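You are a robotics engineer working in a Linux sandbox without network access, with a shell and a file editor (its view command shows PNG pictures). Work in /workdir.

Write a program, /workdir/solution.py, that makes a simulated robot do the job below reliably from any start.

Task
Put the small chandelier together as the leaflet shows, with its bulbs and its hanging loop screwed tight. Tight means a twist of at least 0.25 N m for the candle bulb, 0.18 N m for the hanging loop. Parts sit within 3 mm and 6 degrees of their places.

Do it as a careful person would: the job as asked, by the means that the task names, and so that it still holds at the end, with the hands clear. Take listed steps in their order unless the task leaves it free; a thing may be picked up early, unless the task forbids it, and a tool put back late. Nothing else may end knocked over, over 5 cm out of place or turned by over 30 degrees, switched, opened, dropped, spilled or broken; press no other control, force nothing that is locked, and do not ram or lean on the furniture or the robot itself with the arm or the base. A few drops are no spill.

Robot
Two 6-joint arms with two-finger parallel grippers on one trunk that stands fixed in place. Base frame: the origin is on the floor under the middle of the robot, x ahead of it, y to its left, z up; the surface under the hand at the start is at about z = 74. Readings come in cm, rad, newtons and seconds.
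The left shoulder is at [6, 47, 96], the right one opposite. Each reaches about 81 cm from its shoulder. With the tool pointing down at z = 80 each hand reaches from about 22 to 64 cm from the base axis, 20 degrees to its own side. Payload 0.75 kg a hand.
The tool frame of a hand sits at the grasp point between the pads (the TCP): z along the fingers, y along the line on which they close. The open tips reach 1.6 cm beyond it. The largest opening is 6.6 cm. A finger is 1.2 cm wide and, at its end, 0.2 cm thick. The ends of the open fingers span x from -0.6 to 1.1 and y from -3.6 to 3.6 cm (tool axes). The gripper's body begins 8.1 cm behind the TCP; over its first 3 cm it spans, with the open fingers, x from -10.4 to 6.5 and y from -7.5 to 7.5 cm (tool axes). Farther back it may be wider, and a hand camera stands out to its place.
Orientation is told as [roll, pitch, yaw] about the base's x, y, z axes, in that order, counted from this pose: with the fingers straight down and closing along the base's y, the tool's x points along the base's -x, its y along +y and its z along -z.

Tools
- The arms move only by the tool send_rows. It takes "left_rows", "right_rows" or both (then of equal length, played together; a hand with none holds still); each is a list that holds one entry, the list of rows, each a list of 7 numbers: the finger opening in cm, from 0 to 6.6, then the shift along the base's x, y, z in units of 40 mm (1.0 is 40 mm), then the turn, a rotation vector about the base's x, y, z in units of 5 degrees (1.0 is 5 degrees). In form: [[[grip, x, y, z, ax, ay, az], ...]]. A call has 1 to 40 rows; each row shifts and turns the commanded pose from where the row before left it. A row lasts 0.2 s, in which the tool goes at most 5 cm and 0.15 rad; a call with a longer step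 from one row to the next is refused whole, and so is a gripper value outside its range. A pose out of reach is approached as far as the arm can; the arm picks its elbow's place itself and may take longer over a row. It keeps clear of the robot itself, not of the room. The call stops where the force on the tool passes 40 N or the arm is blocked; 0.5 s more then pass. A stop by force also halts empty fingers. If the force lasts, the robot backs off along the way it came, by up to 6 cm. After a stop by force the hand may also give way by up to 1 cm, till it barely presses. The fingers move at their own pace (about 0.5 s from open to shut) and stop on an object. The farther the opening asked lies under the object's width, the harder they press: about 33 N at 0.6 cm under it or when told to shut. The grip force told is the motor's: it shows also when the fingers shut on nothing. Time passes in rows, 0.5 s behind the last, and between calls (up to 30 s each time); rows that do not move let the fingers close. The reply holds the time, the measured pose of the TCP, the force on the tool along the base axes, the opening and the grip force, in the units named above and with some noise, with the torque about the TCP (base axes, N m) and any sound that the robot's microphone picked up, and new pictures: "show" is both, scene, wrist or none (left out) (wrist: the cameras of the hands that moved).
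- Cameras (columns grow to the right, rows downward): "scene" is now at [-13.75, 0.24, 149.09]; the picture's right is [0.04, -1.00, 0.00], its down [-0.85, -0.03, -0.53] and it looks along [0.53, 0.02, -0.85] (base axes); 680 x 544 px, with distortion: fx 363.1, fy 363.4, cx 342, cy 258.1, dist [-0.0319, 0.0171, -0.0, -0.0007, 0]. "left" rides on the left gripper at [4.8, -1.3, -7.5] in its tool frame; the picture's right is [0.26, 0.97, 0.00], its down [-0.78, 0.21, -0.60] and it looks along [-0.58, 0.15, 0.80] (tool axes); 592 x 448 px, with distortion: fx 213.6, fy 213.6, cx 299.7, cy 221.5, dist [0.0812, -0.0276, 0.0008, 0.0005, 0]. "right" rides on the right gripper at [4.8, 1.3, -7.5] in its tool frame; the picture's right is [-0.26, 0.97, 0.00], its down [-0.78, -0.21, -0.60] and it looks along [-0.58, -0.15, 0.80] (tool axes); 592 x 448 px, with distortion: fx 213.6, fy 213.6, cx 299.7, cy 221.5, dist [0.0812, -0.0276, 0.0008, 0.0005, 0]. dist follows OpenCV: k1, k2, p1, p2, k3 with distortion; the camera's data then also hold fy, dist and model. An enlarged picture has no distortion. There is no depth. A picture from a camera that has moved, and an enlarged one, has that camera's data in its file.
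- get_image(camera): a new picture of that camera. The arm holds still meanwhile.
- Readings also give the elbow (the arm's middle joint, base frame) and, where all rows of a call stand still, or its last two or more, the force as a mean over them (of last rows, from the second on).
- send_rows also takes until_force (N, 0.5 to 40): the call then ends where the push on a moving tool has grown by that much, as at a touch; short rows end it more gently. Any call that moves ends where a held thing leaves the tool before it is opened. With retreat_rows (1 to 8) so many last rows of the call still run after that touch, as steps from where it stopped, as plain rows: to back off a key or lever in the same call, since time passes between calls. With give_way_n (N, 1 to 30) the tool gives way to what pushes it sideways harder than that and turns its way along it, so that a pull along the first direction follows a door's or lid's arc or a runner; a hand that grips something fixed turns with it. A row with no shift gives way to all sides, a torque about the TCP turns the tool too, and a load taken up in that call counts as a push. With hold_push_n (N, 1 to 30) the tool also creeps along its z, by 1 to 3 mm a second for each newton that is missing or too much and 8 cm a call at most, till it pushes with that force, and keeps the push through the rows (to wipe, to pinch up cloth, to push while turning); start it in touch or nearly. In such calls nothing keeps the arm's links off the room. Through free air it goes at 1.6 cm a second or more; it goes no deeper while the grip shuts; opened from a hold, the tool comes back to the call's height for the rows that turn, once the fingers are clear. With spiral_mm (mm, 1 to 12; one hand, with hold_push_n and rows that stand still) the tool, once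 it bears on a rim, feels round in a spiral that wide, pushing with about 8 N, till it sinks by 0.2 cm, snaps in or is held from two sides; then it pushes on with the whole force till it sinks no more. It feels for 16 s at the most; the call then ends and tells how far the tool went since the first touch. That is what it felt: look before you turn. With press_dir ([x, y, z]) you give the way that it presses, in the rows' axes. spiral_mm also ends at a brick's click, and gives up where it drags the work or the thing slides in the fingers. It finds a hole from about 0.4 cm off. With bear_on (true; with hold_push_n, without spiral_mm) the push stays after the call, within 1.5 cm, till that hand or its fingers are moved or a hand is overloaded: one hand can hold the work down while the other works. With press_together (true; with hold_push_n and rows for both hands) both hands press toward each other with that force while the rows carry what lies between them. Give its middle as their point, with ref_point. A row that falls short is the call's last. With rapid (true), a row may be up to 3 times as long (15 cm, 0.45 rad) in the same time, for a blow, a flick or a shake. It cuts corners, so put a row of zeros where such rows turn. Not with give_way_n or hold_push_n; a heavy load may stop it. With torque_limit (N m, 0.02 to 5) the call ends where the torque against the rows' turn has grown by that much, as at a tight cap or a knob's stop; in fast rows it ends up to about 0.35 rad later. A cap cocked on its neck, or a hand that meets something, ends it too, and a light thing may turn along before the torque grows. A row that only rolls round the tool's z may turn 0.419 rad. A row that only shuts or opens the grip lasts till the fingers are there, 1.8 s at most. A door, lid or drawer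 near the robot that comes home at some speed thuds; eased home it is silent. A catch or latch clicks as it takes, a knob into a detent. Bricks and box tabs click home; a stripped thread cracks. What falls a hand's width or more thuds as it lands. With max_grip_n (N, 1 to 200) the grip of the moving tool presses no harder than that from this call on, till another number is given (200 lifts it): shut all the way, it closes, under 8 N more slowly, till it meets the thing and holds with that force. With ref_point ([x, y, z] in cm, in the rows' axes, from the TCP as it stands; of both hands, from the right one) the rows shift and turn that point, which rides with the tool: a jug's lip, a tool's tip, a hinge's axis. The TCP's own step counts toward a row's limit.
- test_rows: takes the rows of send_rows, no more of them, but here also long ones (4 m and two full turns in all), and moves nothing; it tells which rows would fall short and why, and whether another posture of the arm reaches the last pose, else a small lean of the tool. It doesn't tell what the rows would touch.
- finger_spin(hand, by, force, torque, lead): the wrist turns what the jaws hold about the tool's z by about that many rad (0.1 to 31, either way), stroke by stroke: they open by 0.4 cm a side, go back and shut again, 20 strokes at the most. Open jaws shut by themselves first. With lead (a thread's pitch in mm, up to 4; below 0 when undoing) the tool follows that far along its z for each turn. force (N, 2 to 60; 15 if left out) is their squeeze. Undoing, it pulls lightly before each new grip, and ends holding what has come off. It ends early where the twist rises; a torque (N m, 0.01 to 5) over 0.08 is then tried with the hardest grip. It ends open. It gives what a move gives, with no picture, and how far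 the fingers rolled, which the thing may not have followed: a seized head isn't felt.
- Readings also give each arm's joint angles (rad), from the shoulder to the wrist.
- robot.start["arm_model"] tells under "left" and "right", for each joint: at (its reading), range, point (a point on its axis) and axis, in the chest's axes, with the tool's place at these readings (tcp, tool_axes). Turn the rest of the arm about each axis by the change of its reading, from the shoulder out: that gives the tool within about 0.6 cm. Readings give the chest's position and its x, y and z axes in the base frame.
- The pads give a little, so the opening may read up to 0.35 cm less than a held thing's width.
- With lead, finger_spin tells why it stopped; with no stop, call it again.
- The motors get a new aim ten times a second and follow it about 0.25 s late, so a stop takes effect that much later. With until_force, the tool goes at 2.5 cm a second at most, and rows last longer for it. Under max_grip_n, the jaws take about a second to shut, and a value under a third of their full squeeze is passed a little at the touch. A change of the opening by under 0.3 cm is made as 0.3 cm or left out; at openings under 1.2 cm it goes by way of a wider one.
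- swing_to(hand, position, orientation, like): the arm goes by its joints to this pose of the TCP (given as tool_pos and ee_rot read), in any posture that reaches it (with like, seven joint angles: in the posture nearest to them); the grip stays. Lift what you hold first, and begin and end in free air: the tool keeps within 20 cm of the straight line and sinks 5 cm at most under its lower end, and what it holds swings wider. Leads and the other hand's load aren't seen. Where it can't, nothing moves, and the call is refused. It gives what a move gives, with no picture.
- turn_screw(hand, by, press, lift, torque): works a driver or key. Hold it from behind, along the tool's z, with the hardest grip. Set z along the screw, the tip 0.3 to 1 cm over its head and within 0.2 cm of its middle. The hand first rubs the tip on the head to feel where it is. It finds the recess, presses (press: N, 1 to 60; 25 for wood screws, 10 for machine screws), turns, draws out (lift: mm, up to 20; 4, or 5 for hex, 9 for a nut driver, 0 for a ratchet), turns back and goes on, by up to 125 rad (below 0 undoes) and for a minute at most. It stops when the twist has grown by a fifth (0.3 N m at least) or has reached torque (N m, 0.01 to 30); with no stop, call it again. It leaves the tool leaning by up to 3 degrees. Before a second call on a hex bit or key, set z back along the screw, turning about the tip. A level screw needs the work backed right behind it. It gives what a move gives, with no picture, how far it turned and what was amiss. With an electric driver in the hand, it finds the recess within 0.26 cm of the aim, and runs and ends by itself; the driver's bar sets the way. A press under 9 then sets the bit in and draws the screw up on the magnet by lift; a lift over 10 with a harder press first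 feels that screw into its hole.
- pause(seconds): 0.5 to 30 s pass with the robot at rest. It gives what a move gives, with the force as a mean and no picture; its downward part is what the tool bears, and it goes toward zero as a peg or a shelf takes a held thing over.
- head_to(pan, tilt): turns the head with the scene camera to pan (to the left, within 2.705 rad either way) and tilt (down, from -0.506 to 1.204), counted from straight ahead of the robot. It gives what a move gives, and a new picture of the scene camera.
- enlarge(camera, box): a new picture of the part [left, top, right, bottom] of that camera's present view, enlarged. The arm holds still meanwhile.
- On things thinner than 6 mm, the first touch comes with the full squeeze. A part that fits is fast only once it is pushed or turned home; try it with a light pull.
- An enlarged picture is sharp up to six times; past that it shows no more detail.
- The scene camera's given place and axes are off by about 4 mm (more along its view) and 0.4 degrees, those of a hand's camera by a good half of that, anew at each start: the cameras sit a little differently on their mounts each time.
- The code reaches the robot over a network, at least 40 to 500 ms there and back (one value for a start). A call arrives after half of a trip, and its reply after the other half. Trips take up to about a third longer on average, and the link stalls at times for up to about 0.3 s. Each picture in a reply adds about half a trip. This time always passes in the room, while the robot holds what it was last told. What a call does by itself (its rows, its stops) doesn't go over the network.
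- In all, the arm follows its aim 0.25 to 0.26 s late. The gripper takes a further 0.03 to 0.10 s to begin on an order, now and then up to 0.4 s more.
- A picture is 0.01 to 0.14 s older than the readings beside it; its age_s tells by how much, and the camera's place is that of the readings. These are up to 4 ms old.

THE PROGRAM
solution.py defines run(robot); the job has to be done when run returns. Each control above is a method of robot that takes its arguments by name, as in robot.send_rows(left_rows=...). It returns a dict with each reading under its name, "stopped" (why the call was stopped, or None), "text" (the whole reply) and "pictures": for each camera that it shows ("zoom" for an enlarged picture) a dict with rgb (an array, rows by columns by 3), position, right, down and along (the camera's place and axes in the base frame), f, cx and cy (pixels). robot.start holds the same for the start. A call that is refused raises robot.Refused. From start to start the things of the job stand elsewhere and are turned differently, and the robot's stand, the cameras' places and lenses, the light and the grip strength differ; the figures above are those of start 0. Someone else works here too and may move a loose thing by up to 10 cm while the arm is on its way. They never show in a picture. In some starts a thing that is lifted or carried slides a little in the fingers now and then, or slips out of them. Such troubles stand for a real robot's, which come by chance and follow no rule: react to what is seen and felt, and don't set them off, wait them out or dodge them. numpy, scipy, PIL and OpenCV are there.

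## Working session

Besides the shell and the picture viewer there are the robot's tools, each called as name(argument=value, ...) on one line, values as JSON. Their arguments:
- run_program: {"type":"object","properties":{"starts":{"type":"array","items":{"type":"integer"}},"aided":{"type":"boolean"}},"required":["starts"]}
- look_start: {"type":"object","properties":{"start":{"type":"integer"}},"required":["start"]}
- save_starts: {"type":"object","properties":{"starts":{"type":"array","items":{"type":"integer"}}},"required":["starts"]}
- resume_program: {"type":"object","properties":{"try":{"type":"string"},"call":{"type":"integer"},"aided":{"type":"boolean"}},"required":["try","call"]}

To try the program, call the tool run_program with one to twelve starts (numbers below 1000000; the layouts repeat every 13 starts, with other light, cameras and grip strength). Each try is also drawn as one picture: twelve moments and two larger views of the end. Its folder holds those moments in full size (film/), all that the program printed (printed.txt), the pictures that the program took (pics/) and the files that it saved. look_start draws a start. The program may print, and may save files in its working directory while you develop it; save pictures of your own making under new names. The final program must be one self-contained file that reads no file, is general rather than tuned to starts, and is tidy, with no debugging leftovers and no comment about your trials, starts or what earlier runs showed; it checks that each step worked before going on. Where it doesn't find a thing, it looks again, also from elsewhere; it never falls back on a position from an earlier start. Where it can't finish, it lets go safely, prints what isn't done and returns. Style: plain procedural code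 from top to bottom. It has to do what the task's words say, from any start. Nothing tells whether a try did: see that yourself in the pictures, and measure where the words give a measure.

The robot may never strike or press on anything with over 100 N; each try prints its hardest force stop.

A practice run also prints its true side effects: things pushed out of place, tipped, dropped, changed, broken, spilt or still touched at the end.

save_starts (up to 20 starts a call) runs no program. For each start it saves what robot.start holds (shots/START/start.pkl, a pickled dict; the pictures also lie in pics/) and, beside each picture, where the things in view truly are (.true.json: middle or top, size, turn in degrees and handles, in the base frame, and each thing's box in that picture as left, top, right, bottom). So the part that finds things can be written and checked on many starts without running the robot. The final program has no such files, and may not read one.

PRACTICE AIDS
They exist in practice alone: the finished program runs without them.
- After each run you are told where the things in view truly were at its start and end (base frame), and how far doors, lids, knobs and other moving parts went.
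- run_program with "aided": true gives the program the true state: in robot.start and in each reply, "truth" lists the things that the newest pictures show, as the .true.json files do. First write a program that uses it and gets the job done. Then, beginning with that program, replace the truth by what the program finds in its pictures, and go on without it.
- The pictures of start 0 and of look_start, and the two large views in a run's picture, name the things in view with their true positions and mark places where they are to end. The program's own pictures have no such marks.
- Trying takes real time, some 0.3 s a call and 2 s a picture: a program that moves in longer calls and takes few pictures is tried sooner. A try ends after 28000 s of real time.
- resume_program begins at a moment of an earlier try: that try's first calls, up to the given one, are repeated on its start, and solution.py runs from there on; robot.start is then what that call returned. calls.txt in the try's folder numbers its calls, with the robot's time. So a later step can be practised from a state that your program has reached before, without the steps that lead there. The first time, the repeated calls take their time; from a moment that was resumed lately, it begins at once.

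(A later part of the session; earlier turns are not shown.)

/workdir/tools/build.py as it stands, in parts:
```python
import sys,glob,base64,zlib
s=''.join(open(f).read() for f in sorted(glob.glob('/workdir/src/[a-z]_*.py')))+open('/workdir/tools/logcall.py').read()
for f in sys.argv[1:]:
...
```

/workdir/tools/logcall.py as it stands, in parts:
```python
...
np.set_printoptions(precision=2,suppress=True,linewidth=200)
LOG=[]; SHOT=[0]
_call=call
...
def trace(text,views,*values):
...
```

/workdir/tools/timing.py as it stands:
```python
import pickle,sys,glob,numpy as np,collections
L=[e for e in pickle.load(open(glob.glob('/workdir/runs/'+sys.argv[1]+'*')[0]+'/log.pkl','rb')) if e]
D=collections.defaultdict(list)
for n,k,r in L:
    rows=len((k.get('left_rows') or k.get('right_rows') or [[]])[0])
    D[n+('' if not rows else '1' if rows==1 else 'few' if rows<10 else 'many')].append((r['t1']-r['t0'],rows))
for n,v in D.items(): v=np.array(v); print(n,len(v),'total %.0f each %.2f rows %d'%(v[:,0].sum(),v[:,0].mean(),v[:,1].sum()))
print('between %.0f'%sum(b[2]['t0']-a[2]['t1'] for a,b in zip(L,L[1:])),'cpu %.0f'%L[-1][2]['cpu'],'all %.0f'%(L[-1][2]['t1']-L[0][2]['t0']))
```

run_program(starts=[130,131,133,134])

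```text
start 130: the program ran to its end; ended at 1542 s after 920 calls; force stops 0; side effects: none; picture: runs/027_start130/film.png
truly, at the start (base frame, cm): chandelier frame middle [52.9, 3.6, 81.9], turned -94.0 degrees; shade cup middle [29.4, 21.8, 74.8], turned -3.0 degrees; opal shade middle [70.7, 14.9, 78.9], turned 119.0 degrees; shade cup middle [34.1, 8.0, 74.8], turned -136.0 degrees; opal shade middle [48.4, 25.4, 78.9], turned 138.0 degrees; shade cup middle [66.7, 31.7, 74.8], turned 109.0 degrees; opal shade middle [52.7, 44.1, 78.9], turned 80.0 degrees; stem sleeve middle [23.9, -20.4, 78.0], turned -145.0 degrees; stem collar middle [35.5, -32.6, 75.0], turned -40.0 degrees; candle bulb middle [58.0, -14.1, 75.6], turned -162.0 degrees; candle bulb middle [35.8, -7.6, 75.6], turned -158.0 degrees; candle bulb middle [51.2, -28.7, 75.6], turned -69.0 degrees; hanging loop middle [26.6, -2.1, 74.9], turned -6.0 degrees; bulb block middle [48.5, -19.5, 75.1], turned 0.0 degrees
truly, at the end (base frame, cm): chandelier frame middle [41.0, 9.9, 81.9], turned -56.0 degrees; shade cup middle [48.4, 14.8, 79.4], turned 115.0 degrees; opal shade middle [27.9, 13.2, 83.9], turned 36.0 degrees; shade cup middle [39.6, -3.5, 79.4], turned -99.0 degrees; opal shade middle [48.4, 14.7, 83.9], turned -137.0 degrees; shade cup middle [28.0, 13.3, 79.4], turned 145.0 degrees; opal shade middle [39.6, -3.5, 83.9], turned -173.0 degrees; stem sleeve middle [38.6, 8.2, 82.6], turned -142.0 degrees; stem collar middle [38.6, 8.3, 87.6], turned -89.0 degrees; candle bulb middle [39.5, -3.6, 84.6], turned -57.0 degrees; candle bulb middle [48.3, 14.9, 84.6], turned 50.0 degrees; candle bulb middle [28.0, 13.3, 84.6], turned -155.0 degrees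; hanging loop middle [38.6, 8.2, 91.2], turned -86.0 degrees
8', '128/146']
#810   in 8 [-0.07 -0.16 -0.61] -0.02
#811 down 0 [0.18 0.24 0.24] 0.01 0.53
#817 obs  [0.05 0.01 -0.02|-0.0 -0.0 -0.1] sh [0.07 -0.16 -0.02|-0.7 -0.1 -0.0] fr [-0.03 -0.00 0.00|-0.0 0.0 -0.0] ['176/196', '165/184']
#817 RESULT shade [0.17 0.23 0.21] 0.34
Trouble: the shade does not sit in its place
#822 refreshed []
#822 CARRY shade right [39.73 -4.16 83.97] -> [39.54 -4.05 78.8 ] lean 20.00 0.00
#824 obs  [-0.01 -0.08 -0.09|-0.2 0.1 -0.1] sh [0.05 0.00 0.02|-0.3 -0.1 -0.0] ['97/98']
#833 obs  [-0.06 -0.05 -0.13|-0.1 0.2 -0.1] sh [0.02 -0.08 0.03|-0.6 -0.2 0.1] fr [0.00 0.00 0.01|-0.2 -0.1 0.0] ['216/247', '92/110']
#837 obs  [-0.08 0.01 0.00|-0.0 0.3 -0.0] sh [-0.05 0.04 0.02|0.3 0.3 1.4] fr [0.04 0.01 0.00|-0.1 -0.0 -0.1] ['177/192', '192/207']
#843   in 6 [-0.09 -0.   -0.31] 0.13
#845 down 1 [-0.03  0.2   0.2 ] 0.01 0.47
#851 obs  [0.00 -0.01 -0.09|0.0 0.1 -0.1] sh [-0.02 0.14 -0.15|0.5 -0.1 -0.0] fr [-0.01 0.01 0.00|0.0 -0.0 0.2] ['195/221', '241/271']
#851 RESULT shade [0.02 0.04 0.26] 0.23
#851 CARRY shade left [48.63 24.9  78.91] -> [48.47 14.34 78.81] lean -0.00 0.00
#855 obs  [0.00 -0.01 0.07|-0.0 0.1 0.0] sh [-0.01 0.01 0.00|0.0 -0.0 -0.0] ['153/154']
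#862 settled 5 [ 0.06 -0.03  0.08]
#867 obs  [0.09 -0.08 -0.04|-0.1 -0.0 0.2] sh [0.02 -0.07 -0.08|-0.1 0.1 -0.3] fr [0.05 -0.02 0.00|-0.0 -0.1 -0.0] ['424/447', '46/52']
#872 obs  [0.01 -0.02 0.06|-0.1 0.1 0.1] sh [0.00 0.01 -0.01|0.1 -0.0 0.1] fr [-0.04 0.01 0.00|-0.0 -0.2 -0.1] ['369/380', '87/93']
#875   in 3 [-0.01  0.01 -0.6 ] -0.00
#877 down 1 [ 0.09 -0.2   0.09] 0.01 0.45
#883 obs  [0.05 -0.04 0.03|-0.1 0.1 -0.0] sh [0.00 0.07 0.05|0.8 0.1 -0.0] fr [0.07 -0.01 0.01|-0.0 -0.1 0.0] ['363/370', '158/167']
#883 RESULT shade [ 0.01 -0.18  0.13] 0.37
#883 CARRY shade left [70.89 14.23 78.89] -> [28.18 12.92 78.78] lean 55.00 0.00
#886 obs  [0.02 -0.06 -0.01|0.2 -0.1 -0.1] sh [0.01 0.00 -0.00|0.0 -0.0 -0.0] ['153/154']
#896 obs  [0.06 0.06 -0.06|-0.4 -0.1 0.5] sh [0.05 0.08 0.06|0.5 -0.6 -0.1] fr [-0.07 -0.07 0.00|-0.1 -0.1 0.0] ['525/552', '225/250']
#900 obs  [-0.02 -0.06 -0.05|-0.2 -0.4 0.4] sh [0.01 -0.02 -0.01|-0.1 -0.1 -1.7] fr [0.02 -0.02 0.00|-0.1 0.2 -0.0] ['458/497', '206/232']
#907   in 7 [ 0.05 -0.04 -0.34] -0.01
#909 down 1 [-0.04  0.15  0.17] 0.01 0.41
#915 obs  [0.02 0.00 0.01|-0.1 -0.2 0.3] sh [-0.04 -0.02 0.01|0.4 0.3 -0.0] fr [-0.03 0.01 0.00|-0.0 0.0 -0.0] ['404/413', '214/233']
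#915 RESULT shade [0.03 0.11 0.2 ] 0.14
#920 refreshed []
The chandelier is together.

start 131: the program ran to its end; ended at 1011 s after 640 calls; force stops 0; side effects: none; picture: runs/027_start131/film.png
truly, at the start (base frame, cm): chandelier frame middle [58.5, 14.5, 81.9], turned -88.0 degrees; shade cup middle [34.5, 12.5, 74.8], turned 85.0 degrees; opal shade middle [50.5, 32.7, 78.9], turned -178.0 degrees; shade cup middle [33.2, 37.3, 74.8], turned 33.0 degrees; opal shade middle [55.3, 51.3, 78.9], turned -86.0 degrees; shade cup middle [61.0, 39.3, 74.8], turned 56.0 degrees; opal shade middle [74.4, 34.1, 78.9], turned -87.0 degrees; stem sleeve middle [38.0, 4.9, 78.0], turned -155.0 degrees; stem collar middle [37.0, -19.4, 75.0], turned 20.0 degrees; candle bulb middle [51.9, -17.8, 75.6], turned -141.0 degrees; candle bulb middle [56.0, -2.6, 75.7], turned -93.0 degrees; candle bulb middle [37.4, -9.4, 75.6], turned -169.0 degrees; hanging loop middle [33.9, -0.5, 74.9], turned 88.0 degrees; bulb block middle [53.5, -9.5, 75.1], turned 0.0 degrees
truly, at the end (base frame, cm): chandelier frame middle [45.9, 22.3, 81.9], turned -66.0 degrees; shade cup middle [42.0, 9.3, 79.4], turned 167.0 degrees; opal shade middle [50.5, 32.7, 78.9], turned -178.0 degrees; shade cup middle [33.7, 27.9, 79.4], turned -100.0 degrees; opal shade middle [55.3, 51.3, 78.9], turned -86.0 degrees; shade cup middle [53.9, 25.9, 79.4], turned 103.0 degrees; opal shade middle [74.4, 34.1, 78.9], turned -87.0 degrees; stem sleeve middle [43.3, 21.0, 82.6], turned 169.0 degrees; stem collar middle [43.2, 21.0, 87.6], turned 43.0 degrees; candle bulb middle [33.6, 27.9, 84.6], turned -99.0 degrees; candle bulb middle [64.8, -2.0, 75.7], turned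 -69.0 degrees; candle bulb middle [53.9, 25.9, 84.6], turned 124.0 degrees; hanging loop middle [43.2, 21.0, 91.2], turned -65.0 degrees
RY bulb left [28.05 -1.95 75.57] -> [33.17 27.69 81.48] lean 41.00 0.00
#531 obs  [0.05 0.01 0.09|-0.0 0.3 0.0] bu [0.02 0.06 0.06|0.1 0.0 -0.0] ['76/80']
#540 obs  [-0.00 -0.02 0.06|0.1 0.2 -0.0] bu [-0.10 -0.02 -0.05|-0.2 0.5 -0.0] fr [-0.06 0.05 0.00|0.1 -0.0 0.1] ['75/77', '112/115']
#543 obs  [-0.04 -0.03 0.06|0.0 0.2 -0.0] bu [0.00 -0.00 -0.00|-0.0 -0.0 -0.0] fr [0.06 -0.03 0.00|-0.0 0.3 -0.0] ['75/77', '88/95']
#551   in 8 [ 0.05  0.1  -0.45] -0.02
#556 down 4 [ 0.07  0.06 -0.2 ] 0.01 0.46
#562 obs  [0.02 -0.02 -0.00|0.1 0.2 -0.0] bu [0.03 -0.01 0.13|-0.5 -0.3 -0.0] fr [-0.06 0.01 0.00|-0.0 -0.0 -0.2] ['64/75', '182/206']
#562 RESULT bulb [ 0.03  0.05 -0.05] 0.65
#564 obs  [-0.04 0.13 -0.07|0.6 0.4 0.1] fr [0.05 -0.00 -0.00|0.0 0.1 0.2] ['25/25']
#575 obs  [0.01 -0.08 0.04|-0.2 -0.2 0.2] fr [-0.01 -0.01 0.02|-0.0 -0.0 -0.3] bu [0.01 -0.01 -0.08|-0.2 0.3 -0.0] ['270/294', '135/149']
#575 STROKE bulb 5.59 0.35 False 0.04
#584 obs  [0.01 -0.10 0.05|-0.1 -0.1 0.3] fr [0.00 -0.01 0.02|-0.0 -0.0 0.0] bu [-0.00 -0.02 -0.01|0.0 0.5 -0.0] ['253/282', '125/138']
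#584 STROKE bulb 5.59 0.58 False 0.04
#594 obs  [0.03 -0.09 0.03|-0.1 -0.0 0.2] fr [-0.02 -0.00 0.02|-0.0 -0.0 0.1] bu [-0.00 -0.01 0.01|0.3 0.3 0.0] ['256/277', '120/134']
#594 STROKE bulb 5.61 0.80 False 0.04
#599 send_rows STOPPED stopped in row 29 (left hand): the torque grew by the amount asked
#600   rolled -0.86 0.25 3.14
#601   rolled -0.83 0.26 3.14
#602   rolled -0.81 0.23 3.14
#603   rolled -0.77 0.25 3.14
#604   rolled -0.74 0.25 3.14
#605   rolled -0.71 0.24 3.14
#608   rolled -0.70 0.41 3.14
#612 obs  [0.01 0.06 0.06|-0.1 0.1 -0.0] fr [-0.02 0.00 0.02|-0.1 0.1 0.1] bu [-0.00 0.02 -0.04|-0.1 0.2 0.0] ['273/293', '109/122']
#612 STROKE bulb 2.10 0.92 True 0.04
#613 CARRY bulb right [55.62 -2.99 75.66] -> [41.53  9.1  81.55] lean 55.00 0.00
#618 obs  [-0.11 0.18 0.09|-0.2 -0.2 -0.0] bu [0.00 1.23 -0.41|-21.0 0.1 -0.1] ['25/70']
#620 obs  [-0.09 0.12 0.05|-0.4 -0.2 0.0] bu [0.16 -0.20 0.57|-2.7 -0.0 0.8] ['15/33']
Trouble: the bulb or a thing near it is not where it was
#625 lost bulb [57.9  -8.22 75.57] 7 22
#625 refreshed []
Trouble: found no way to get a bulb to its place
#628 refreshed []
Trouble: found no way to get a bulb to its place
#631 refreshed []
Trouble: found no way to get a bulb to its place
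#634 refreshed []
Trouble: found no way to get a bulb to its place
#637 refreshed []
Trouble: found no way to get a bulb to its place
#640 refreshed []
Not done: bulb, shade, shade, shade

start 133: the program ran to its end; ended at 819 s after 595 calls; force stops 0; side effects: none; picture: runs/027_start133/film.png
truly, at the start (base frame, cm): chandelier frame middle [58.4, -0.7, 81.9], turned -90.0 degrees; shade cup middle [38.1, 17.5, 74.8], turned -32.0 degrees; opal shade middle [51.2, 21.0, 78.9], turned 138.0 degrees; shade cup middle [66.5, 19.6, 74.8], turned -104.0 degrees; opal shade middle [28.5, 19.1, 78.9], turned 23.0 degrees; shade cup middle [51.8, 34.0, 74.8], turned -172.0 degrees; opal shade middle [66.6, 30.1, 78.9], turned -130.0 degrees; stem sleeve middle [47.6, -32.0, 78.0], turned -59.0 degrees; stem collar middle [57.3, -35.3, 75.0], turned 107.0 degrees; candle bulb middle [43.3, -7.4, 75.6], turned 111.0 degrees; candle bulb middle [40.2, 9.5, 75.6], turned 42.0 degrees; candle bulb middle [38.3, -0.5, 75.6], turned -116.0 degrees; hanging loop middle [34.9, -12.1, 74.9], turned -102.0 degrees; bulb block middle [53.5, -19.5, 75.1], turned 0.0 degrees
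truly, at the end (base frame, cm): chandelier frame middle [39.1, 7.0, 81.9], turned -46.0 degrees; shade cup middle [45.4, 13.2, 79.4], turned 16.0 degrees; opal shade middle [26.4, 31.8, 78.9], turned 7.0 degrees; shade cup middle [25.7, 8.0, 79.4], turned -20.0 degrees; opal shade middle [28.5, 19.1, 78.9], turned 23.0 degrees; shade cup middle [39.9, -6.5, 79.4], turned 110.0 degrees; opal shade middle [66.6, 30.1, 78.9], turned -130.0 degrees; stem sleeve middle [37.1, 4.9, 82.6], turned 3.0 degrees; stem collar middle [37.0, 4.9, 87.6], turned 156.0 degrees; candle bulb middle [42.0, 47.7, 75.6], turned -118.0 degrees; candle bulb middle [56.4, 51.2, 75.6], turned -106.0 degrees; candle bulb middle [39.9, -6.5, 85.4], turned -171.0 degrees; hanging loop middle [37.0, 4.9, 91.2], turned 94.0 degrees
04|-0.1 -0.0 0.0] cu [0.04 -0.01 -0.00|0.0 -0.0 0.0] ['77/84']
#485 obs  [0.00 -0.04 0.05|-0.1 -0.1 -0.1] cu [-0.06 -0.01 0.15|0.5 3.2 3.2] fr [-0.04 -0.01 -0.01|0.3 -0.2 0.0] ['124/155', '244/267']
#488 obs  [0.01 0.00 -0.02|0.1 -0.0 -0.1] cu [0.03 0.01 -0.04|-0.3 -1.8 3.9] fr [0.00 0.02 -0.01|0.3 -0.1 0.0] ['124/149', '253/277']
#498   in 10 [-0.    0.1  -0.45] -0.00
#499 down 0 [-0.02  0.01  0.19] 0.01 0.48
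#505 obs  [0.03 0.02 -0.01|0.2 -0.1 -0.0] cu [0.02 -0.00 -0.11|0.3 1.0 0.0] fr [0.03 -0.02 -0.01|0.0 -0.1 0.0] ['112/137', '327/354']
#505 RESULT cup [-0.01  0.02  0.07] 1.02
#505 CARRY cup left [65.99 19.76 74.81] -> [25.17  8.22 78.58] lean 32.00 0.00
#507 obs  [0.06 0.13 -0.05|-0.1 -0.2 0.0] cu [0.01 -0.06 0.00|0.0 0.0 0.0] ['74/74']
#516 obs  [-0.03 0.04 0.00|0.1 0.2 0.1] cu [0.08 0.02 0.11|-0.0 -0.1 1.2] fr [-0.07 0.04 -0.00|0.0 0.1 -0.2] ['124/141', '194/202']
#519 obs  [-0.01 -0.01 0.03|-0.0 0.2 0.1] cu [-0.00 -0.01 -0.01|-0.7 0.2 0.5] fr [-0.01 -0.01 -0.00|0.1 -0.0 -0.1] ['132/147', '168/176']
#538   in 19 [ 0.03 -0.01 -0.3 ] 0.03
#540 down 1 [-0.07  0.05  0.1 ] 0.00 0.42
#546 obs  [-0.01 0.02 0.02|0.1 0.1 0.1] cu [-0.04 0.00 0.04|1.5 2.5 0.0] fr [0.01 0.01 -0.00|0.0 0.1 0.0] ['86/101', '230/232']
#546 RESULT cup [-0.07  0.1   0.14] 2.74
#546 CARRY bulb right [26.03 -5.96 75.57] -> [39.4  -6.31 81.5 ] lean 55.00 0.00
#550 obs  [0.08 0.08 -0.02|-0.1 0.2 -0.1] bu [0.02 -0.08 0.07|0.1 0.0 -0.0] ['64/69']
#557 obs  [0.05 0.01 0.01|0.1 -0.1 0.0] bu [-0.07 0.02 0.01|0.0 0.2 0.0] fr [-0.00 -0.06 0.01|0.3 -0.1 0.1] ['94/104', '187/211']
#560 obs  [0.04 0.00 0.02|0.1 -0.1 0.1] bu [0.00 -0.01 0.01|-0.1 -0.1 0.0] fr [0.00 0.00 0.01|0.3 -0.1 -0.0] ['91/102', '199/215']
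#568   in 8 [-0.07 -0.02 -0.31] 0.00
#571 down 2 [-0.06  0.02  0.01] 0.01 0.38
#577 obs  [0.10 0.12 0.02|0.1 -0.1 0.0] bu [-0.04 -0.12 0.17|0.2 0.2 -0.0] fr [0.00 0.02 0.00|0.1 0.1 0.0] ['46/48', '198/234']
#577 RESULT bulb [ 0.05 -0.07  0.17] 0.54
#579 obs  [0.05 0.10 0.02|0.1 -0.3 0.0] fr [-0.06 0.07 -0.01|-0.1 -0.1 -0.6] ['96/122']
#581 obs  [0.18 0.08 -0.01|0.1 -0.3 -0.0] fr [0.06 -0.06 0.01|0.0 0.0 0.5] ['293/346']
Trouble: the bulb or a thing near it is not where it was
#586 refreshed []
#588 obs  [0.07 -0.02 -0.03|-0.1 -0.2 0.0] fr [-0.07 0.05 -0.01|-0.0 -0.1 -0.6] ['85/121']
#590 obs  [0.18 0.04 0.03|0.0 -0.4 -0.1] fr [0.04 -0.07 0.01|0.2 -0.0 0.5] ['301/346']
Trouble: the bulb or a thing near it is not where it was
#595 refreshed []
Not done: bulb, bulb, bulb, shade, shade, shade

start 134: the program ran to its end; ended at 1057 s after 749 calls; force stops 0; side effects: none; picture: runs/027_start134/film.png
truly, at the start (base frame, cm): chandelier frame middle [52.4, 18.8, 81.9], turned -92.0 degrees; shade cup middle [43.9, 40.2, 74.8], turned 75.0 degrees; opal shade middle [33.9, 21.5, 78.9], turned -1.0 degrees; shade cup middle [28.3, 29.7, 74.8], turned 161.0 degrees; opal shade middle [58.3, 41.1, 78.9], turned -134.0 degrees; shade cup middle [59.2, 51.3, 74.8], turned 11.0 degrees; opal shade middle [73.9, 44.5, 78.9], turned 94.0 degrees; stem sleeve middle [34.8, 8.8, 78.0], turned -24.0 degrees; stem collar middle [52.3, -11.7, 75.0], turned -158.0 degrees; candle bulb middle [46.5, -27.3, 75.6], turned -159.0 degrees; candle bulb middle [32.1, -4.1, 75.6], turned -4.0 degrees; candle bulb middle [68.3, 23.5, 75.6], turned 66.0 degrees; hanging loop middle [59.4, -21.9, 74.9], turned -95.0 degrees; bulb block middle [48.5, -4.5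, 75.1], turned 0.0 degrees
truly, at the end (base frame, cm): chandelier frame middle [45.8, 21.9, 81.9], turned -65.0 degrees; shade cup middle [42.2, 8.8, 79.4], turned -34.0 degrees; opal shade middle [42.2, 8.8, 83.9], turned 59.0 degrees; shade cup middle [33.5, 27.3, 79.4], turned 5.0 degrees; opal shade middle [53.9, 25.7, 83.9], turned -39.0 degrees; shade cup middle [53.8, 25.6, 79.4], turned -15.0 degrees; opal shade middle [33.5, 27.3, 83.9], turned -14.0 degrees; stem sleeve middle [43.2, 20.7, 82.6], turned -83.0 degrees; stem collar middle [43.2, 20.6, 87.6], turned -27.0 degrees; candle bulb middle [42.1, 8.9, 84.6], turned -147.0 degrees; candle bulb middle [53.8, 25.7, 84.6], turned 111.0 degrees; candle bulb middle [33.4, 27.4, 84.6], turned 44.0 degrees; hanging loop middle [43.1, 20.7, 91.2], turned -68.0 degrees
-1.03 0.18 3.14
#644   rolled -0.99 0.21 3.14
#645   rolled -0.95 0.30 3.14
#646   rolled -0.93 0.25 3.14
#647   rolled -0.91 0.33 3.14
#648   rolled -0.89 0.32 3.14
#651   rolled -0.87 0.44 3.14
#655 obs  [0.02 0.02 0.01|-0.1 0.2 -0.1] fr [-0.03 0.02 0.01|-0.1 -0.0 -0.0] bu [-0.01 -0.01 -0.03|-0.2 -0.3 0.0] ['252/285', '118/131']
#655 STROKE bulb 1.93 0.89 True 0.04
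#656 CARRY shade left [26.08 15.96 78.9 ] -> [42.05  8.89 78.82] lean -0.00 0.00
#659 obs  [-0.00 0.00 0.03|0.0 0.1 -0.0] sh [-0.01 0.04 0.00|-0.0 -0.0 -0.0] ['149/151']
#666 obs  [-0.01 -0.03 -0.03|-0.0 -0.0 0.0] sh [0.01 -0.02 0.04|-0.1 -0.2 2.9] fr [0.05 -0.05 0.02|-0.1 -0.1 0.3] ['414/455', '111/125']
#670 obs  [-0.03 0.01 0.02|0.1 0.0 -0.2] sh [0.02 -0.02 -0.02|0.0 -0.1 0.0] fr [-0.05 0.02 0.01|-0.1 0.1 0.0] ['348/376', '212/256']
#677   in 7 [ 0.08 -0.02 -0.28] 0.07
#679 down 1 [0.09 0.14 0.19] 0.01 0.39
#685 obs  [-0.04 0.01 -0.04|0.1 -0.0 -0.1] sh [-0.03 0.01 -0.03|0.2 -0.2 0.0] fr [-0.02 -0.00 0.01|-0.0 -0.0 0.1] ['397/410', '190/238']
#685 RESULT shade [0.09 0.12 0.15] 0.05
#685 CARRY shade left [58.2  41.15 78.9 ] -> [53.64 25.7  78.81] lean -0.00 0.00
#687 obs  [0.09 0.07 -0.02|0.2 0.0 0.2] sh [-0.08 0.02 0.01|-0.0 0.0 0.0] ['149/149']
#694 obs  [0.00 -0.11 -0.03|0.0 0.0 0.0] sh [-0.00 -0.01 0.05|-0.1 -0.2 0.2] fr [0.15 -0.00 -0.00|-0.0 -0.1 -0.2] ['400/437', '58/80']
#698 obs  [0.00 -0.01 0.02|-0.0 -0.1 0.0] sh [-0.02 0.01 0.01|0.1 0.1 0.8] fr [-0.04 0.00 0.01|-0.1 -0.1 0.1] ['349/381', '91/103']
#705   in 7 [ 0.    0.07 -0.29] 0.00
#706 down 0 [ 0.12 -0.06  0.19] 0.01 0.36
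#712 obs  [-0.02 -0.03 0.01|0.1 -0.0 0.0] sh [0.04 0.01 0.01|0.4 -0.1 0.0] fr [0.01 0.00 0.01|0.0 0.0 -0.0] ['347/356', '90/104']
#712 RESULT shade [ 0.1  -0.02  0.2 ] 0.06
#712 CARRY shade left [73.9  44.63 78.9 ] -> [33.4  27.31 78.8 ] lean 41.00 0.00
#714 obs  [0.00 -0.02 0.02|-0.1 -0.0 -0.1] sh [-0.06 -0.03 0.00|0.0 -0.0 -0.0] ['111/111']
#722 obs  [0.10 -0.05 0.08|-0.3 -0.1 0.1] sh [-0.01 0.07 0.09|0.4 -0.2 -1.5] fr [-0.11 -0.10 0.01|-0.1 -0.0 -0.1] ['505/520', '115/121']
#726 obs  [0.08 0.03 0.05|-0.3 -0.3 0.1] sh [0.01 -0.01 -0.02|-0.1 -0.1 -0.2] fr [-0.07 0.06 0.00|-0.1 -0.0 -0.2] ['462/467', '144/174']
#736   in 10 [ 0.01  0.08 -0.33] 0.00
#738 down 1 [-0.17  0.12  0.2 ] 0.01 0.44
#744 obs  [0.13 -0.05 0.08|-0.1 -0.2 0.1] sh [-0.05 -0.02 0.02|-0.2 0.8 0.0] fr [-0.01 -0.05 0.01|-0.0 -0.0 0.1] ['391/396', '156/194']
#744 RESULT shade [-0.11  0.05  0.23] 0.08
#749 refreshed []
The chandelier is together.
```

```bash
cd /workdir; ls runs | tail -4; for r in 027 028 029 030; do python tools/timing.py $r | tail -1; done
```

```text
027_start130
027_start131
027_start133
027_start134
between 80 cpu 78 all 1088Traceback (most recent call last):
  File "/workdir/tools/timing.py", line 2, in <module>
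    L=[e for e in pickle.load(open(glob.glob('/workdir/runs/'+sys.argv[1]+'*')[0]+'/log.pkl','rb')) if e]
                                   ~~~~~~~~~~~~~~~~~~~~~~~~~~~~~~~~~~~~~~~~~~~^^^
IndexError: list index out of range
Traceback (most recent call last):
  File "/workdir/tools/timing.py", line 2, in <module>
    L=[e for e in pickle.load(open(glob.glob('/workdir/runs/'+sys.argv[1]+'*')[0]+'/log.pkl','rb')) if e]
                                   ~~~~~~~~~~~~~~~~~~~~~~~~~~~~~~~~~~~~~~~~~~~^^^
IndexError: list index out of range
Traceback (most recent call last):
  File "/workdir/tools/timing.py", line 2, in <module>
    L=[e for e in pickle.load(open(glob.glob('/workdir/runs/'+sys.argv[1]+'*')[0]+'/log.pkl','rb')) if e]
                                   ~~~~~~~~~~~~~~~~~~~~~~~~~~~~~~~~~~~~~~~~~~~^^^
IndexError: list index out of range
```

```bash
cd /workdir && python - <<'E'
p='/workdir/tools/logcall.py'; s=open(p).read()
s=s.replace("LOG=[]; SHOT=[0]","""LOG=[]
_print=print
def print(*a):
    _print(*a,file=open('trace.txt','a'))
    if not str(a[0]).startswith('#'): _print(len(LOG),*[str(x)[:100] for x in a])""")
open(p,'w').write(s)
E
for d in runs/027_*; do cp $d/printed.txt $d/trace.txt; done
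cat > tools/sum.sh <<'E'
for d in /workdir/runs/$1*; do echo "== $(basename $d)"; grep -E "${2:-Trouble|DOUBT|lost|unseen|STOPPED|pinched|send_rows|swing_to|refreshed \['|Not done}" $d/trace.txt | grep -v "torque grew" | cut -c1-170; done
E
chmod +x tools/sum.sh; tools/sum.sh 027; for s in 130 131 133 134; do python - <<E
import pickle,time
L=pickle.load(open('runs/027_start$s/log.pkl','rb')); print(time.ctime(L[0][2]['t0']),time.ctime(L[-1][2]['t1']))
E
done
```

```text
Sun Jan  3 10:38:08 2027 Sun Jan  3 11:02:12 2027
Sun Jan  3 10:38:06 2027 Sun Jan  3 10:55:31 2027
Sun Jan  3 10:38:08 2027 Sun Jan  3 10:50:45 2027
Sun Jan  3 10:38:08 2027 Sun Jan  3 10:56:16 2027tools/sum.sh: line 1: unexpected EOF while looking for matching `''
```

```bash
cd /workdir && cat > tools/sum.sh <<'E'
P="Trouble|DOUBT|lost|unseen|STOPPED|pinched|send_rows|swing_to|refreshed \[.[a-z]|Not done"
for d in /workdir/runs/$1*; do echo "== $(basename $d)"; grep -E "${2:-$P}" $d/trace.txt | grep -v "torque grew" | cut -c1-170; done
E
tools/sum.sh 027; tools/sum.sh 027_start133 "CARRY|DRAG|Trouble"
```

```text
== 027_start130
#64 send_rows STOPPED stopped in row 3 (left hand): the held thing left the tool
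Trouble: stopped in row 3 (left hand): the held thing left the tool; the commanded pose is now the measured one
Trouble: the bulb or a thing near it is not where it was
#104 lost bulb [38.87 -7.89 75.64] 16 41
Trouble: the sleeve does not sit in its place
Trouble: the shade does not sit in its place
== 027_start131
Trouble: the bulb or a thing near it is not where it was
#625 lost bulb [57.9  -8.22 75.57] 7 22
Trouble: found no way to get a bulb to its place
Trouble: found no way to get a bulb to its place
Trouble: found no way to get a bulb to its place
Trouble: found no way to get a bulb to its place
Trouble: found no way to get a bulb to its place
Not done: bulb, shade, shade, shade
== 027_start133
#100 send_rows STOPPED stopped in row 3 (left hand): the held thing left the tool
Trouble: stopped in row 3 (left hand): the held thing left the tool; the commanded pose is now the measured one
#169 pinched collar 4.36
#171 send_rows STOPPED stopped in row 5 (right hand): the held thing left the tool
Trouble: stopped in row 5 (right hand): the held thing left the tool; the commanded pose is now the measured one
Trouble: the collar or a thing near it is not where it was
#189 lost collar [ 58.58 -36.24  75.01] 4 30
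#281 send_rows STOPPED heard: thud | stopped in row 1 (left hand): the held thing left the tool
Trouble: stopped in row 1 (left hand): the held thing left the tool; the commanded pose is now the measured one
Trouble: the bulb or a thing near it is not where it was
Trouble: the bulb or a thing near it is not where it was
Not done: bulb, bulb, bulb, shade, shade, shade
== 027_start134
#69 pinched bulb 3.30
== 027_start133
#26 CARRY bulb left [42.81 -7.29 75.58] -> [42.   44.21 74.47] lean 106.00 0.00
#43 CARRY bulb left [39.69  9.64 75.57] -> [53.32 49.32 74.47] lean 75.00 0.00
#62 CARRY bulb right [37.76 -0.33 75.57] -> [22.21 -6.   74.47] lean -75.00 0.00
#85 DRAG left [49.06  9.63 81.4 ] [24.91  8.12 81.4 ] (np.complex128(36.105328101968965+4.446304088796414j), np.float64(0.7297687497550316))
Trouble: stopped in row 3 (left hand): the held thing left the tool; the commanded pose is now the measured one
#109 DRAG right [40.82  8.6  81.23] [25.27  7.9  81.23] (np.complex128(36.382315305963566+4.764183661902712j), np.float64(0.735833876311306))
#135 CARRY sleeve right [ 47.08 -31.94  78.  ] -> [36.45  5.19 78.56] lean 32.00 0.00
#162 CARRY collar right [ 56.71 -35.18  74.99] -> [36.43  5.14 86.57] lean 20.00 0.00
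Trouble: stopped in row 5 (right hand): the held thing left the tool; the commanded pose is now the measured one
#180 CARRY collar right [ 57.56 -34.71  75.  ] -> [36.47  5.16 86.56] lean 20.00 0.00
Trouble: the collar or a thing near it is not where it was
#189 CARRY collar right [ 53.92 -39.86  75.  ] -> [36.47  5.15 86.56] lean 20.00 0.00
#224 CARRY loop left [ 34.42 -12.05  74.92] -> [36. 32. 74.] lean 64.00 0.00
#246 CARRY loop left [36.53 32.19 76.51] -> [36.46  5.13 89.21] lean -0.00 0.00
Trouble: stopped in row 1 (left hand): the held thing left the tool; the commanded pose is now the measured one
#290 CARRY shade left [50.78 21.2  78.9 ] -> [26. 32. 74.] lean 20.00 0.00
#311 CARRY loop left [57.19 16.1  74.92] -> [40. 30. 74.] lean 64.00 0.00
#329 CARRY loop left [40.23 30.39 76.5 ] -> [36.47  5.16 89.2 ] lean -0.00 0.00
#443 CARRY cup left [51.41 34.33 74.81] -> [39.41 -6.36 78.49] lean -20.00 0.00
#476 CARRY cup left [37.55 17.66 74.81] -> [44.91 13.35 78.65] lean -0.00 0.00
#505 CARRY cup left [65.99 19.76 74.81] -> [25.17  8.22 78.58] lean 32.00 0.00
#546 CARRY bulb right [26.03 -5.96 75.57] -> [39.4  -6.31 81.5 ] lean 55.00 0.00
Trouble: the bulb or a thing near it is not where it was
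Trouble: the bulb or a thing near it is not where it was
```

```bash
cd /workdir && wc -l src/* && ls runs | tail -20
```

```text
   95 src/a_base.py
  111 src/b_shapes.py
  298 src/c_edges.py
  179 src/d_arm.py
  152 src/e_find.py
  146 src/f_look.py
  316 src/g_plan.py
   45 src/h_slots.py
  491 src/i_move.py
   88 src/j_job.py
   65 src/k_run.py
 1986 total
011_start2
012_start2
013_start2
014_start2
015_start2
016_start2
017_start2
018_start2
019_start2
020_start2
021_start2
022_start2
023_start2
024_start2
025_start2
026_start2
027_start130
027_start131
027_start133
027_start134
```

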